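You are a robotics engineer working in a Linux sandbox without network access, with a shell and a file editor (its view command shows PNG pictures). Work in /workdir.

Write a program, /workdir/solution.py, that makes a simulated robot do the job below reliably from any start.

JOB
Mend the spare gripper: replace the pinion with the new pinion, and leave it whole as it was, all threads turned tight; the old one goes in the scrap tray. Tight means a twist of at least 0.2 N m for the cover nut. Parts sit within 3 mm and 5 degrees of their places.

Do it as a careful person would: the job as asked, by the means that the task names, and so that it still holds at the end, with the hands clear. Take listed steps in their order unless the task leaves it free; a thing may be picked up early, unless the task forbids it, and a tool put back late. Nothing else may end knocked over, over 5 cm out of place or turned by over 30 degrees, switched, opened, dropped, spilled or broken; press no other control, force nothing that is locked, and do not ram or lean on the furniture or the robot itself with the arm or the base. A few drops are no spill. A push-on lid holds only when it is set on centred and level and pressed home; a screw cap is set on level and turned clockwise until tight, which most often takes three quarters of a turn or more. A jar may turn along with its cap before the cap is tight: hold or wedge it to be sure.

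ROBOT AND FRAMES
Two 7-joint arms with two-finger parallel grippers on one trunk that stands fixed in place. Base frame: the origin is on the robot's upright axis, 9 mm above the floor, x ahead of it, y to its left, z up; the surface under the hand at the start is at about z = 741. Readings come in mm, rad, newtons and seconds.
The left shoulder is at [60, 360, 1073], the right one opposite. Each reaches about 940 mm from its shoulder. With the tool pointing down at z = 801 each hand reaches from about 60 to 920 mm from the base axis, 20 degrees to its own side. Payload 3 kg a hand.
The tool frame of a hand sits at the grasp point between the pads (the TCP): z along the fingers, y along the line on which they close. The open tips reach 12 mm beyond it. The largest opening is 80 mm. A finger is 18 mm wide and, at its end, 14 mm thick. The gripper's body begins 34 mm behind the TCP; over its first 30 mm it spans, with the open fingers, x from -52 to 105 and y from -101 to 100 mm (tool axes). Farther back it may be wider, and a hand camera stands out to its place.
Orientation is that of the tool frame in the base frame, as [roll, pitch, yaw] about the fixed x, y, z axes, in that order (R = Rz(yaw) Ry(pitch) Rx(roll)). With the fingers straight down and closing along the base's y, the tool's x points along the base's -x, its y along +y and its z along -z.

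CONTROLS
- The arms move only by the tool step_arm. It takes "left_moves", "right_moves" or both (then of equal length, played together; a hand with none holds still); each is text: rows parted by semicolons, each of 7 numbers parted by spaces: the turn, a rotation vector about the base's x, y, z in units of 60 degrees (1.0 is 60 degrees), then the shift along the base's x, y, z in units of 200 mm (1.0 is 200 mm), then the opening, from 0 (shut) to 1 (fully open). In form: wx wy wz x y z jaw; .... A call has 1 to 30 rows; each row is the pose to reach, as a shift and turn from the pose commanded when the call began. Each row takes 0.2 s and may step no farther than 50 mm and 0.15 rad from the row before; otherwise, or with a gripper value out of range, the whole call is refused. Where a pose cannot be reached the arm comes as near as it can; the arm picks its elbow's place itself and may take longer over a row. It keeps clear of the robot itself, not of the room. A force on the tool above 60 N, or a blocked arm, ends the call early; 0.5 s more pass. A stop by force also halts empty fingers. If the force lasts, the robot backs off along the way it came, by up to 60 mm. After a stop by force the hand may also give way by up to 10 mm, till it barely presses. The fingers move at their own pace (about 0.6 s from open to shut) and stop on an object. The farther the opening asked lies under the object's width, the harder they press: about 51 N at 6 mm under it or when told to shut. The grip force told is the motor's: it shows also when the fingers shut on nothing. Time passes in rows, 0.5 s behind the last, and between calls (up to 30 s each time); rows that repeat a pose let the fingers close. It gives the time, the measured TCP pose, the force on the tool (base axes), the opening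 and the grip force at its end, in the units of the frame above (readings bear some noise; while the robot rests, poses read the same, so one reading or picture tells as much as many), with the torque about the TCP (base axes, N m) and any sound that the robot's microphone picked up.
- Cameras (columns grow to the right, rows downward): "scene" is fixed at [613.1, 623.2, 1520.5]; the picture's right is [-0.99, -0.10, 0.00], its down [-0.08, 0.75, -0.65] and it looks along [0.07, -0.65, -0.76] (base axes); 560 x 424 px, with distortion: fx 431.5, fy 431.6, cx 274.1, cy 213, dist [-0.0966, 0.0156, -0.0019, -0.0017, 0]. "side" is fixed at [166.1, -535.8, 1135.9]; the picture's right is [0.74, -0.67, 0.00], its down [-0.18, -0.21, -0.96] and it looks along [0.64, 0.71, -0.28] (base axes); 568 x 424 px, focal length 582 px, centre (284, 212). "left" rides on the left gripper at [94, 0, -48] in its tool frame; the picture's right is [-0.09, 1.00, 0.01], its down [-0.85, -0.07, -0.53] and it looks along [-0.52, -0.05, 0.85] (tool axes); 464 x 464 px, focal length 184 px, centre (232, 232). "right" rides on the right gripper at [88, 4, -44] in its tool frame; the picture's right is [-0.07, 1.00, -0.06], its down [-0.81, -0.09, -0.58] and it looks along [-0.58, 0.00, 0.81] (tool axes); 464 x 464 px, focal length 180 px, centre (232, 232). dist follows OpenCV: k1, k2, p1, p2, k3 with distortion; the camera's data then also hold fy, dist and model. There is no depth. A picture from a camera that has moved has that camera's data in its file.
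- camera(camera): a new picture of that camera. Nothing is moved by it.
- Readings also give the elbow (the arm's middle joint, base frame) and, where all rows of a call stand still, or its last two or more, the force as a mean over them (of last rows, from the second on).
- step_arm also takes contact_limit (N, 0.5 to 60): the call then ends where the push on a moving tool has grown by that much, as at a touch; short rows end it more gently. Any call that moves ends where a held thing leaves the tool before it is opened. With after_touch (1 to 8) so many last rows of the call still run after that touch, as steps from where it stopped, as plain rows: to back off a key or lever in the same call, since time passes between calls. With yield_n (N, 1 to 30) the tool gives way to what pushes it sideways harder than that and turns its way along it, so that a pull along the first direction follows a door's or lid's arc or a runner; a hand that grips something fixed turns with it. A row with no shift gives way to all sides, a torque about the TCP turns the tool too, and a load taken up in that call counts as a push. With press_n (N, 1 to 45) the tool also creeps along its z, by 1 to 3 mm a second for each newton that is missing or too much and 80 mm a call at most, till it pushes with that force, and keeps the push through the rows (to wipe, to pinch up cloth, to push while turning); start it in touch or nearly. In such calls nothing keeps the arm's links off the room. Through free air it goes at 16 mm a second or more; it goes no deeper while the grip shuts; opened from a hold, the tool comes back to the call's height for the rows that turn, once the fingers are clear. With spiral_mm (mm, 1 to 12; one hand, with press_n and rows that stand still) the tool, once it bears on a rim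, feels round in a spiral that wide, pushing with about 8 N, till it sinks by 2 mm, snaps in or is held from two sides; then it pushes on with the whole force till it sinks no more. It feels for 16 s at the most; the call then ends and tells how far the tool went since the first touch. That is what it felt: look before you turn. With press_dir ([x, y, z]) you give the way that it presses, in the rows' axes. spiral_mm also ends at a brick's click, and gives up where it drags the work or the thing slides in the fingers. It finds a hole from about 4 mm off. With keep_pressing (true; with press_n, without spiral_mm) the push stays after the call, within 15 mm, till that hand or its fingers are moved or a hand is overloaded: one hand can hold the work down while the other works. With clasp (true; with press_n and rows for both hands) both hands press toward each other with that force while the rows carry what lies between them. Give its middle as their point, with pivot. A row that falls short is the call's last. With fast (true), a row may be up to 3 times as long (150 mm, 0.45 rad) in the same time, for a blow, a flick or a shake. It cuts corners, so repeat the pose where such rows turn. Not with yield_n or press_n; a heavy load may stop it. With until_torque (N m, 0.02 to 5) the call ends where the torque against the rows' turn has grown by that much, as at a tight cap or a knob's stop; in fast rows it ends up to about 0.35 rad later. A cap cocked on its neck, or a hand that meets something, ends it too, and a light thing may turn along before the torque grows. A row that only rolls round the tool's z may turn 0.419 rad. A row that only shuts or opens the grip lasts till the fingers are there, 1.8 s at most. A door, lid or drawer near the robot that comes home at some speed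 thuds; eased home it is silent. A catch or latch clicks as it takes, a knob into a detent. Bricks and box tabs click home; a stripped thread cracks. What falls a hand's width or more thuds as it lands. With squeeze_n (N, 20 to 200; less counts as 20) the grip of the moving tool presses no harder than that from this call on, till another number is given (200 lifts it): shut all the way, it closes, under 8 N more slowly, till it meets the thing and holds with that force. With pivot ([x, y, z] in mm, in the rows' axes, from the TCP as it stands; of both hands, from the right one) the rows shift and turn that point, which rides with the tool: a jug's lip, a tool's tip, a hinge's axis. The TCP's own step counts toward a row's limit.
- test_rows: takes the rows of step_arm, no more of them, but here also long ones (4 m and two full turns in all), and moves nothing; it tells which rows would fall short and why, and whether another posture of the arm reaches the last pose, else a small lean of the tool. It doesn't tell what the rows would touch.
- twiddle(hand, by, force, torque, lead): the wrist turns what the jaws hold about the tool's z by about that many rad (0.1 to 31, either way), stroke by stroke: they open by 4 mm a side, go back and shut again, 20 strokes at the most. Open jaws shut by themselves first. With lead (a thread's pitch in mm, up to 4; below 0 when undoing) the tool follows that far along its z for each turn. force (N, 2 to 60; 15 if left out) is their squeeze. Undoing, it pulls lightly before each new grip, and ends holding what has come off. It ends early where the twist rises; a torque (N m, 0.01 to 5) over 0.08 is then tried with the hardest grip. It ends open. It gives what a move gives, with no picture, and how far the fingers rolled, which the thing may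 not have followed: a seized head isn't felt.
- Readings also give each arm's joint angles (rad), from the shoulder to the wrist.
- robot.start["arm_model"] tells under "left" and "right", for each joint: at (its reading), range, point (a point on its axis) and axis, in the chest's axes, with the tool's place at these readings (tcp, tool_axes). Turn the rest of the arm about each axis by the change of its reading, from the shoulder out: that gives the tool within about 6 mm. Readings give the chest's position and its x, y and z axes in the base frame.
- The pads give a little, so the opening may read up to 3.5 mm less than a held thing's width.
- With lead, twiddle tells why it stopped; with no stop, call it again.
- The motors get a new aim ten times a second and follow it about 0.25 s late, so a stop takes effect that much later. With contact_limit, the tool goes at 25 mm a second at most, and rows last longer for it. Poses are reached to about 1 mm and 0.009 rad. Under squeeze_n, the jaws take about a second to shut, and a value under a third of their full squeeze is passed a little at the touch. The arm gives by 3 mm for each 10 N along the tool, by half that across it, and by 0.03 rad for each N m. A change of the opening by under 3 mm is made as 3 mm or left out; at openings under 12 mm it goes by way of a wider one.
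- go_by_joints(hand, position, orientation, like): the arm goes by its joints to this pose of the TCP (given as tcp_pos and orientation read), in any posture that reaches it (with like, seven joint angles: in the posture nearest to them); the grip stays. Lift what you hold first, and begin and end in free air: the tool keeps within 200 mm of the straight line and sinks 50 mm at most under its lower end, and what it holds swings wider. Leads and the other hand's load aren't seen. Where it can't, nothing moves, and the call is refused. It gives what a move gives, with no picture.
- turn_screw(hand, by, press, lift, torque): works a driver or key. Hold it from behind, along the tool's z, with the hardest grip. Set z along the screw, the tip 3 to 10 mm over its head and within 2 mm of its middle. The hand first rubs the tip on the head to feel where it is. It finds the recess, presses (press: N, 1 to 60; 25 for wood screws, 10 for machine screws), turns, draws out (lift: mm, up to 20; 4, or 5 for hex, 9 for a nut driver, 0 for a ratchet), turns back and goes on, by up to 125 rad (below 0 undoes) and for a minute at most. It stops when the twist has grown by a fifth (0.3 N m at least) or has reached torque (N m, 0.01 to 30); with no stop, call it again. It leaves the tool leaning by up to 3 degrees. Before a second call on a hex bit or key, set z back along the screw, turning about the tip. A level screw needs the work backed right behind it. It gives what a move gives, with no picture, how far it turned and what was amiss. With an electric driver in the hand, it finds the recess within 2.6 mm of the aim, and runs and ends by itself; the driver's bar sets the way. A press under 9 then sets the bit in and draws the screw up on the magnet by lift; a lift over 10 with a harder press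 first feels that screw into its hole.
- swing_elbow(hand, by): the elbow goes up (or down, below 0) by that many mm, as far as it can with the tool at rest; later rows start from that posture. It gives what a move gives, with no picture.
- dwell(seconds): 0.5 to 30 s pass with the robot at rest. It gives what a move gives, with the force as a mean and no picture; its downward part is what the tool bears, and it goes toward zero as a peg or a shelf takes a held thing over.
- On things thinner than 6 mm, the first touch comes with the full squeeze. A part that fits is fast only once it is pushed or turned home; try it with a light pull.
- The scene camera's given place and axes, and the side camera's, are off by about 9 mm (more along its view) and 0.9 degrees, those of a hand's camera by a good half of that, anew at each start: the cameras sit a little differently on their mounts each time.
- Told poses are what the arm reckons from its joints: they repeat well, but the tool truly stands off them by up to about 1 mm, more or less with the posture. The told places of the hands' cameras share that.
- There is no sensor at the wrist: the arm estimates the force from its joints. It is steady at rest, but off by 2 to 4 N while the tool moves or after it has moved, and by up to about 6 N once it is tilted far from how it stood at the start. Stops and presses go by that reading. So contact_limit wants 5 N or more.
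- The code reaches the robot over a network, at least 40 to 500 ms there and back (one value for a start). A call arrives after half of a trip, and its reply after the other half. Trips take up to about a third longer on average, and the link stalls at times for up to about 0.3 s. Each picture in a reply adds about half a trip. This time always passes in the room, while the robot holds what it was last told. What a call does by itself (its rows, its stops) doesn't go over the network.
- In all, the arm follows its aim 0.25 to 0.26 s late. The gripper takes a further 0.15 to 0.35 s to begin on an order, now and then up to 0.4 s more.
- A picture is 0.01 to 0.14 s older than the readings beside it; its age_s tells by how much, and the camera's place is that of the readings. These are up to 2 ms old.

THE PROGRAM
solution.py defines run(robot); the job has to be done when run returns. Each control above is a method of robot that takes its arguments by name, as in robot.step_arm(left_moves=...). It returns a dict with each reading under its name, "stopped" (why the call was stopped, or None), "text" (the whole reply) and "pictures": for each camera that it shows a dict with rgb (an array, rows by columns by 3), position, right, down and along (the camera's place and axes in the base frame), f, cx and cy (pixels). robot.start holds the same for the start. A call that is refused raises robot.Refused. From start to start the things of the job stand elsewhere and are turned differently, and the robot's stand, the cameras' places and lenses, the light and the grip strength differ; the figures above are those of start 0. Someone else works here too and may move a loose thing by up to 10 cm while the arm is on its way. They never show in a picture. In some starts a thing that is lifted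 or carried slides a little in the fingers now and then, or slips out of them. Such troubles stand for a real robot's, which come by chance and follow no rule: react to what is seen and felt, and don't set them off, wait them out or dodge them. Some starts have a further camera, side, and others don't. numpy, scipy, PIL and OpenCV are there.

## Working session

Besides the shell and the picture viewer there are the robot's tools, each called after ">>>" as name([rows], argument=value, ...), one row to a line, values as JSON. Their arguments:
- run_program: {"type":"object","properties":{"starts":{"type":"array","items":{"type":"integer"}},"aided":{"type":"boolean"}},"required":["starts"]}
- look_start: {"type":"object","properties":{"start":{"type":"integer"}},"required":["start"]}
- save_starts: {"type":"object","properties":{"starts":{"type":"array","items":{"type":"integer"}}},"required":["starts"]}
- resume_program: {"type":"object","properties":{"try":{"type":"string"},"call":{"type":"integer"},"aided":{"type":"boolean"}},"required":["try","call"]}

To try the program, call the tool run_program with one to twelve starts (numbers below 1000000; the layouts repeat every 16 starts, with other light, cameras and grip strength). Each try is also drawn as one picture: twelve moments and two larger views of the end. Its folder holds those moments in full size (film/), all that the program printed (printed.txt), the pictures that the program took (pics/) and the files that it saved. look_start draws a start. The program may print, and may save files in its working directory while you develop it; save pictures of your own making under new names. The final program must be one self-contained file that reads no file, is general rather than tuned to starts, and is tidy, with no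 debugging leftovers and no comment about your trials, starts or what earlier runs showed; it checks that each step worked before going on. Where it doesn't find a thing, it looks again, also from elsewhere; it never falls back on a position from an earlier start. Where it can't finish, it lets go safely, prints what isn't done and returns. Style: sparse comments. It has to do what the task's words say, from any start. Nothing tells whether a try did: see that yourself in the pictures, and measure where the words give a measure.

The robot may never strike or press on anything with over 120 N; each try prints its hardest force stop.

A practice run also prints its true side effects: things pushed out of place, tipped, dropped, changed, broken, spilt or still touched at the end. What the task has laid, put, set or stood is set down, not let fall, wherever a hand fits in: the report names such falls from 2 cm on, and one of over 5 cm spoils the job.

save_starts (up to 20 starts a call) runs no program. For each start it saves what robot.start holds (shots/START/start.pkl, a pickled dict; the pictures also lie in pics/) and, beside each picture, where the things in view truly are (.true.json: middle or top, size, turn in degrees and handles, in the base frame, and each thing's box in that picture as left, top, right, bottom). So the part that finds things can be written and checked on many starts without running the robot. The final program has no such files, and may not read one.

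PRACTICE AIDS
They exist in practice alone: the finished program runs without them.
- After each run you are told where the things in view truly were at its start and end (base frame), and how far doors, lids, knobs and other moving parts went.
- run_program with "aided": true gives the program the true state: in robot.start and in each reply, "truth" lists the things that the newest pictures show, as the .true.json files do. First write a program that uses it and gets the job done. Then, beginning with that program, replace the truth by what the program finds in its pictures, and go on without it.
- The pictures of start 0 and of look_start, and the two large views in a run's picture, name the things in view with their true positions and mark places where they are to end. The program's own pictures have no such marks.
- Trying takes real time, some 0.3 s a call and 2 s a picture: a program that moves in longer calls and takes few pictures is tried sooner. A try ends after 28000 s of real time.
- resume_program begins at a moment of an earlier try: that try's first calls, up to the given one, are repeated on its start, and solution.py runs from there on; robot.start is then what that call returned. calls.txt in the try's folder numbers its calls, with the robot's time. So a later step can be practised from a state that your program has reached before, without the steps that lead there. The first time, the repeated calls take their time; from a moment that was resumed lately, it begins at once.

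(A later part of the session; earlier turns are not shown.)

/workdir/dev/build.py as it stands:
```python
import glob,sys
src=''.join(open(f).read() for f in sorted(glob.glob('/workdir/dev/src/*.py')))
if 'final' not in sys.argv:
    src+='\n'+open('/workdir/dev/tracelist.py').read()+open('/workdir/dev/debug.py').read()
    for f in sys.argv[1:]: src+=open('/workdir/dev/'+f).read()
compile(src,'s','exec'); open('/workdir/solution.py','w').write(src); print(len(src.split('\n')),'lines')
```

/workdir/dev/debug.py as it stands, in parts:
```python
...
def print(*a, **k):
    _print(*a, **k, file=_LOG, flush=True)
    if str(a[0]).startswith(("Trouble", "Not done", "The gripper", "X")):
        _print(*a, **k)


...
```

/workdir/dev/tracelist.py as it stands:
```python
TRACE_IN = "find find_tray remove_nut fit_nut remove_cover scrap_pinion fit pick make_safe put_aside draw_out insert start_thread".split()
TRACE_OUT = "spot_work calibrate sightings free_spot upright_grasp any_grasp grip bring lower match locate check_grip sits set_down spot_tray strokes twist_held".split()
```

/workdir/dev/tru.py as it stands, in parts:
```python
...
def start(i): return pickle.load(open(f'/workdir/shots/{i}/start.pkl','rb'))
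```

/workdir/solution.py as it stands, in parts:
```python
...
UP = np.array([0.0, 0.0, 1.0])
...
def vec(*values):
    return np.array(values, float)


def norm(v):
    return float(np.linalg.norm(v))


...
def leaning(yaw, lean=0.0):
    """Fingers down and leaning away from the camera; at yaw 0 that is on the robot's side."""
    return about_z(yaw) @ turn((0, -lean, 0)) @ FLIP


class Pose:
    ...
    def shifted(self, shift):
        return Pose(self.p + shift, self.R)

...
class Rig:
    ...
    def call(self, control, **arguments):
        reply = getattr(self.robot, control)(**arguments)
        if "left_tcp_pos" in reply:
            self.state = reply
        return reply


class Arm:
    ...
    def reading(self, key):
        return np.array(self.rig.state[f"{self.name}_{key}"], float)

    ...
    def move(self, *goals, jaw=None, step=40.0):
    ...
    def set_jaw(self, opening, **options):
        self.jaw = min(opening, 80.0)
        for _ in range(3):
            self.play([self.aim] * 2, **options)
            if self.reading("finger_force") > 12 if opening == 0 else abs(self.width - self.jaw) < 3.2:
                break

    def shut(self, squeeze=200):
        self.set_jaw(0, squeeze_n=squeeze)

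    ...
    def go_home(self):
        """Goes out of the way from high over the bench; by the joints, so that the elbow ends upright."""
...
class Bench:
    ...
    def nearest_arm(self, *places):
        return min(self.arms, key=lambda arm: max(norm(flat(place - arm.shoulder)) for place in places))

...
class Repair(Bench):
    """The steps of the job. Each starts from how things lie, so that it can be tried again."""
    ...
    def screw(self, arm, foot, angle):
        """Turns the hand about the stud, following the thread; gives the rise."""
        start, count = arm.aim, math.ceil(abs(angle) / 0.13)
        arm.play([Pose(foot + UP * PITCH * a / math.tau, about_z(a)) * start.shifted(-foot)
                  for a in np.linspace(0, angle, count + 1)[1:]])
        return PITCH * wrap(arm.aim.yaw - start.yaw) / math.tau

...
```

View /workdir/dev/a.png

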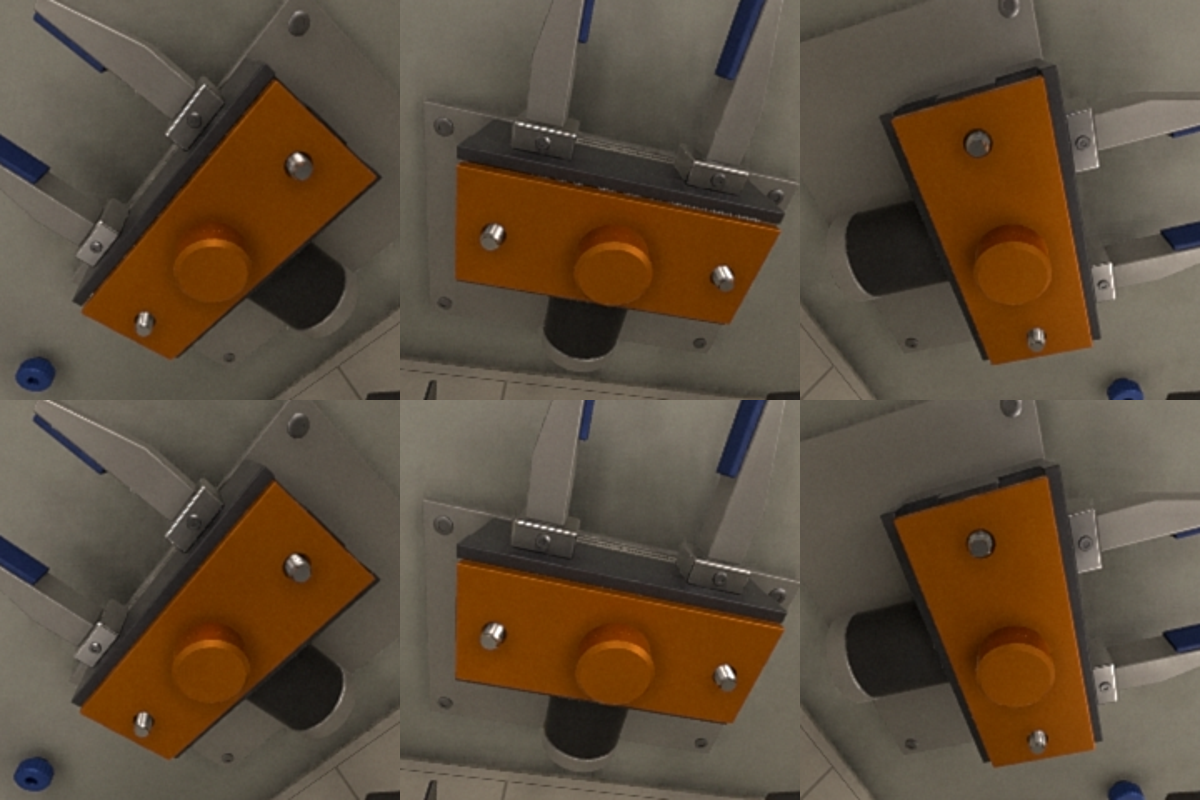

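>>> run_program(starts=[86,87,88,89,90,91,92,93])

```text
start 86: the program ran to its end; ended at 1325 s after 659 calls; force stops 0; side effects: none; picture: runs/032_start86/film.png
truly, at the start (base frame, mm): new pinion middle [775.0, -233.0, 763.0], turned 4.0 degrees; gear cover middle [672.0, -35.0, 824.0], turned -94.0 degrees; cover nut middle [676.0, 18.0, 829.0], turned -60.0 degrees; cover nut middle [668.0, -89.0, 829.0], turned 119.0 degrees; scrap tray inside top [748.0, 178.0, 755.0], turned -107.0 degrees; scrap tray middle [748.0, 178.0, 765.0], turned -107.0 degrees
truly, at the end (base frame, mm): new pinion middle [672.0, -35.0, 811.0], turned 27.0 degrees; gear cover middle [673.0, -35.0, 824.0], turned -94.0 degrees; cover nut middle [676.0, 18.0, 827.0], turned 41.0 degrees; cover nut middle [668.0, -89.0, 827.0], turned -10.0 degrees; pinion middle [749.0, 177.0, 767.0], turned -94.0 degrees; scrap tray inside top [748.0, 178.0, 755.0], turned -107.0 degrees
Trouble: the left cover nut slipped out of the fingers
Trouble: the cover slipped out of the fingers
The gripper is mended.

start 87: the program ran to its end; ended at 1467 s after 757 calls; force stops 0; side effects: none; picture: runs/032_start87/film.png
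truly, at the start (base frame, mm): new pinion middle [531.0, -232.0, 753.0], turned -109.0 degrees; gear cover middle [728.0, -81.0, 810.0], turned -96.0 degrees; cover nut middle [733.0, -31.0, 814.0], turned -96.0 degrees; cover nut middle [722.0, -132.0, 815.0], turned -77.0 degrees; scrap tray inside top [757.0, 117.0, 745.0], turned -84.0 degrees; scrap tray middle [757.0, 117.0, 754.0], turned -84.0 degrees
truly, at the end (base frame, mm): new pinion middle [728.0, -81.0, 798.0], turned -96.0 degrees; gear cover middle [728.0, -81.0, 810.0], turned -96.0 degrees; cover nut middle [733.0, -31.0, 814.0], turned -138.0 degrees; cover nut middle [722.0, -132.0, 814.0], turned -21.0 degrees; pinion middle [758.0, 115.0, 756.0], turned -96.0 degrees; scrap tray inside top [757.0, 117.0, 745.0], turned -84.0 degrees
The gripper is mended.

start 88: the program ran to its end; ended at 1388 s after 712 calls; force stops 0; side effects: none; picture: runs/032_start88/film.png
truly, at the start (base frame, mm): new pinion middle [609.0, -226.0, 759.0], turned 150.0 degrees; gear cover middle [697.0, -25.0, 817.0], turned -84.0 degrees; cover nut middle [692.0, 26.0, 821.0], turned -84.0 degrees; cover nut middle [702.0, -76.0, 821.0], turned -84.0 degrees; scrap tray inside top [613.0, 269.0, 751.0], turned -65.0 degrees; scrap tray middle [613.0, 269.0, 761.0], turned -65.0 degrees
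truly, at the end (base frame, mm): new pinion middle [697.0, -25.0, 804.0], turned 156.0 degrees; gear cover middle [697.0, -25.0, 817.0], turned -84.0 degrees; cover nut middle [692.0, 26.0, 821.0], turned -20.0 degrees; cover nut middle [702.0, -76.0, 821.0], turned -14.0 degrees; pinion middle [615.0, 269.0, 763.0], turned -84.0 degrees; scrap tray inside top [613.0, 269.0, 751.0], turned -65.0 degrees; scrap tray middle [613.0, 269.0, 761.0], turned -65.0 degrees
Trouble: the new pinion does not go into its seat
The gripper is mended.

start 89: the program ran to its end; ended at 1810 s after 798 calls; force stops 0; side effects: none; picture: runs/032_start89/film.png
truly, at the start (base frame, mm): new pinion middle [657.0, -96.0, 768.0], turned 23.0 degrees; gear cover middle [801.0, 112.0, 830.0], turned -83.0 degrees; cover nut middle [795.0, 166.0, 833.0], turned -83.0 degrees; cover nut middle [807.0, 59.0, 833.0], turned -83.0 degrees; scrap tray inside top [825.0, 404.0, 760.0], turned -128.0 degrees; scrap tray middle [825.0, 404.0, 769.0], turned -128.0 degrees
truly, at the end (base frame, mm): new pinion middle [801.0, 112.0, 816.0], turned 35.0 degrees; gear cover middle [801.0, 112.0, 830.0], turned -83.0 degrees; cover nut middle [795.0, 166.0, 833.0], turned -123.0 degrees; cover nut middle [807.0, 59.0, 833.0], turned -39.0 degrees; pinion middle [827.0, 404.0, 772.0], turned -83.0 degrees; scrap tray inside top [825.0, 404.0, 760.0], turned -128.0 degrees
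The gripper is mended.

start 90: the program ran to its end; ended at 1429 s after 649 calls; force stops 0; side effects: none; picture: runs/032_start90/film.png
truly, at the start (base frame, mm): new pinion middle [754.0, -375.0, 767.0], turned 178.0 degrees; gear cover middle [753.0, -95.0, 828.0], turned -92.0 degrees; cover nut middle [754.0, -41.0, 832.0], turned -92.0 degrees; cover nut middle [751.0, -149.0, 832.0], turned -92.0 degrees; scrap tray inside top [859.0, 134.0, 759.0], turned -69.0 degrees; scrap tray middle [859.0, 134.0, 769.0], turned -69.0 degrees
truly, at the end (base frame, mm): new pinion middle [753.0, -95.0, 815.0], turned 178.0 degrees; gear cover middle [753.0, -95.0, 828.0], turned -92.0 degrees; cover nut middle [754.0, -41.0, 831.0], turned -24.0 degrees; cover nut middle [751.0, -149.0, 832.0], turned -18.0 degrees; pinion middle [860.0, 133.0, 771.0], turned -103.0 degrees; scrap tray inside top [860.0, 134.0, 759.0], turned -69.0 degrees
The gripper is mended.

start 91: the program ran to its end; ended at 1309 s after 683 calls; force stops 0; side effects: none; picture: runs/032_start91/film.png
truly, at the start (base frame, mm): new pinion middle [583.0, -98.0, 771.0], turned 105.0 degrees; gear cover middle [637.0, 15.0, 829.0], turned -91.0 degrees; cover nut middle [637.0, 66.0, 832.0], turned -91.0 degrees; cover nut middle [636.0, -36.0, 832.0], turned -91.0 degrees; scrap tray inside top [659.0, 293.0, 764.0], turned -113.0 degrees; scrap tray middle [659.0, 293.0, 773.0], turned -113.0 degrees
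truly, at the end (base frame, mm): new pinion middle [637.0, 15.0, 816.0], turned 60.0 degrees; gear cover middle [637.0, 15.0, 829.0], turned -91.0 degrees; cover nut middle [637.0, 66.0, 832.0], turned -43.0 degrees; cover nut middle [636.0, -36.0, 832.0], turned -7.0 degrees; pinion middle [661.0, 293.0, 775.0], turned -91.0 degrees; scrap tray inside top [659.0, 293.0, 764.0], turned -113.0 degrees; scrap tray middle [659.0, 293.0, 773.0], turned -113.0 degrees
The gripper is mended.

start 92: the program ran to its end; ended at 1813 s after 810 calls; force stops 0; side effects: none; picture: runs/032_start92/film.png
truly, at the start (base frame, mm): new pinion middle [597.0, -56.0, 758.0], turned 46.0 degrees; gear cover middle [713.0, 4.0, 813.0], turned -85.0 degrees; cover nut middle [709.0, 52.0, 818.0], turned -65.0 degrees; cover nut middle [717.0, -45.0, 818.0], turned 45.0 degrees; scrap tray inside top [684.0, 219.0, 751.0], turned -64.0 degrees; scrap tray middle [684.0, 219.0, 761.0], turned -64.0 degrees
truly, at the end (base frame, mm): new pinion middle [714.0, 4.0, 801.0], turned 35.0 degrees; gear cover middle [713.0, 4.0, 813.0], turned -85.0 degrees; cover nut middle [709.0, 52.0, 816.0], turned -113.0 degrees; cover nut middle [717.0, -45.0, 816.0], turned 38.0 degrees; pinion middle [686.0, 219.0, 762.0], turned -85.0 degrees; scrap tray inside top [685.0, 219.0, 751.0], turned -64.0 degrees; scrap tray middle [685.0, 219.0, 761.0], turned -64.0 degrees
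Trouble: the right cover nut slipped out of the fingers
The gripper is mended.

start 93: the program ran to its end; ended at 1311 s after 644 calls; force stops 0; side effects: none; picture: runs/032_start93/film.png
truly, at the start (base frame, mm): new pinion middle [684.0, -205.0, 754.0], turned -107.0 degrees; gear cover middle [689.0, -75.0, 815.0], turned -93.0 degrees; cover nut middle [692.0, -21.0, 820.0], turned 108.0 degrees; cover nut middle [687.0, -129.0, 818.0], turned -93.0 degrees; scrap tray inside top [578.0, 240.0, 746.0], turned -104.0 degrees; scrap tray middle [578.0, 240.0, 755.0], turned -104.0 degrees
truly, at the end (base frame, mm): new pinion middle [689.0, -75.0, 801.0], turned 177.0 degrees; gear cover middle [689.0, -75.0, 815.0], turned -93.0 degrees; cover nut middle [692.0, -21.0, 818.0], turned -126.0 degrees; cover nut middle [687.0, -129.0, 818.0], turned -113.0 degrees; pinion middle [577.0, 240.0, 758.0], turned -93.0 degrees; scrap tray inside top [578.0, 240.0, 746.0], turned -104.0 degrees; scrap tray middle [578.0, 240.0, 755.0], turned -104.0 degrees
The gripper is mended.
```

```bash
cd /workdir/dev; cp ../solution.py final_solution.py; cmp final_solution.py ../runs/032_start93/solution.py && echo "final saved"; cat > x_check.py <<'E'


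def _run(robot):
    robot.start.setdefault("pictures", {})
    for h in ("left", "right"):
        robot.start["pictures"].setdefault(h, {"position": [0, 0, 0]})
    job = Repair(robot)

    def nuts(arm):
        o = job.rig.call("camera", camera=arm.name)
        return [t for t in o["truth"] if t["name"] == "cover nut"]

    arm = job.arms[1]
    arm.move(Pose(vec(680, -60, 1000), leaning(0)))
    places = sorted((vec(*t["centre"]) for t in nuts(arm)), key=lambda p: -p[1])
    arm.go_home()
    for p in places:
        arm = job.nearest_arm(p)
        tool = Pose(p + 8.5 * UP, leaning(-0.3))
        arm.move(tool.shifted(80 * UP), jaw=37)
        arm.move(tool, step=8)
        yaw = lambda: min(nuts(arm), key=lambda t: norm(vec(*t["centre"]) - p))["yaw"]
        out = ["start %s:" % yaw()]
        for k in range(9):
            job.screw(arm, p, 0.18)
            arm.shut()
            job.screw(arm, p, -0.12)
            loaded = arm.reading("torque")[2]
            arm.set_jaw(37)
            out.append("%.2f@%s" % (loaded - arm.reading("torque")[2], yaw()))
        print("X", arm.name, p, *out)
        arm.move(arm.aim.shifted(100 * UP))
        arm.go_home()
E
python build.py x_check.py; tail -1 ../runs/032_start86/calls.txt; tail -1 ../runs/032_start92/calls.txt
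```

```text
final saved
1631 lines
659 1325.2 s go_by_joints
810 1812.8 s go_by_joints
```

>>> resume_program(try="032_start86", call=659, aided=true)

```text
start 86: the program ran to its end; ended at 1436 s after 103 calls; force stops 0; side effects: none; picture: runs/033_start86/film.png
truly, at the start (base frame, mm): new pinion middle [775.0, -233.0, 763.0], turned 4.0 degrees; gear cover middle [672.0, -35.0, 824.0], turned -94.0 degrees; cover nut middle [676.0, 18.0, 829.0], turned -60.0 degrees; cover nut middle [668.0, -89.0, 829.0], turned 119.0 degrees; scrap tray inside top [748.0, 178.0, 755.0], turned -107.0 degrees; scrap tray middle [748.0, 178.0, 765.0], turned -107.0 degrees
truly, at the end (base frame, mm): new pinion middle [672.0, -35.0, 811.0], turned 27.0 degrees; gear cover middle [673.0, -35.0, 824.0], turned -94.0 degrees; cover nut middle [676.0, 18.0, 827.0], turned 40.0 degrees; cover nut middle [668.0, -89.0, 827.0], turned -17.0 degrees; pinion middle [749.0, 177.0, 767.0], turned -94.0 degrees; scrap tray inside top [748.0, 178.0, 755.0], turned -107.0 degrees
X left [676.  18. 827.] start 41.0: 0.78@41.0 0.92@41.0 0.82@41.0 0.44@40.0 0.33@40.0 0.40@40.0 0.48@40.0 0.34@40.0 0.65@40.0
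X right [668. -89. 827.] start -10.0: 0.46@-10.0 0.66@-12.0 0.72@-17.0 0.62@-17.0 0.36@-17.0 0.34@-17.0 0.48@-17.0 0.53@-17.0 0.37@-17.0
```

```bash
cd /workdir; cp dev/final_solution.py solution.py; cmp solution.py runs/032_start93/solution.py && echo restored; cat runs/033_start86/printed.txt
```

```text
restored
X left [676.  18. 827.] start 41.0: 0.78@41.0 0.92@41.0 0.82@41.0 0.44@40.0 0.33@40.0 0.40@40.0 0.48@40.0 0.34@40.0 0.65@40.0
X right [668. -89. 827.] start -10.0: 0.46@-10.0 0.66@-12.0 0.72@-17.0 0.62@-17.0 0.36@-17.0 0.34@-17.0 0.48@-17.0 0.53@-17.0 0.37@-17.0
```

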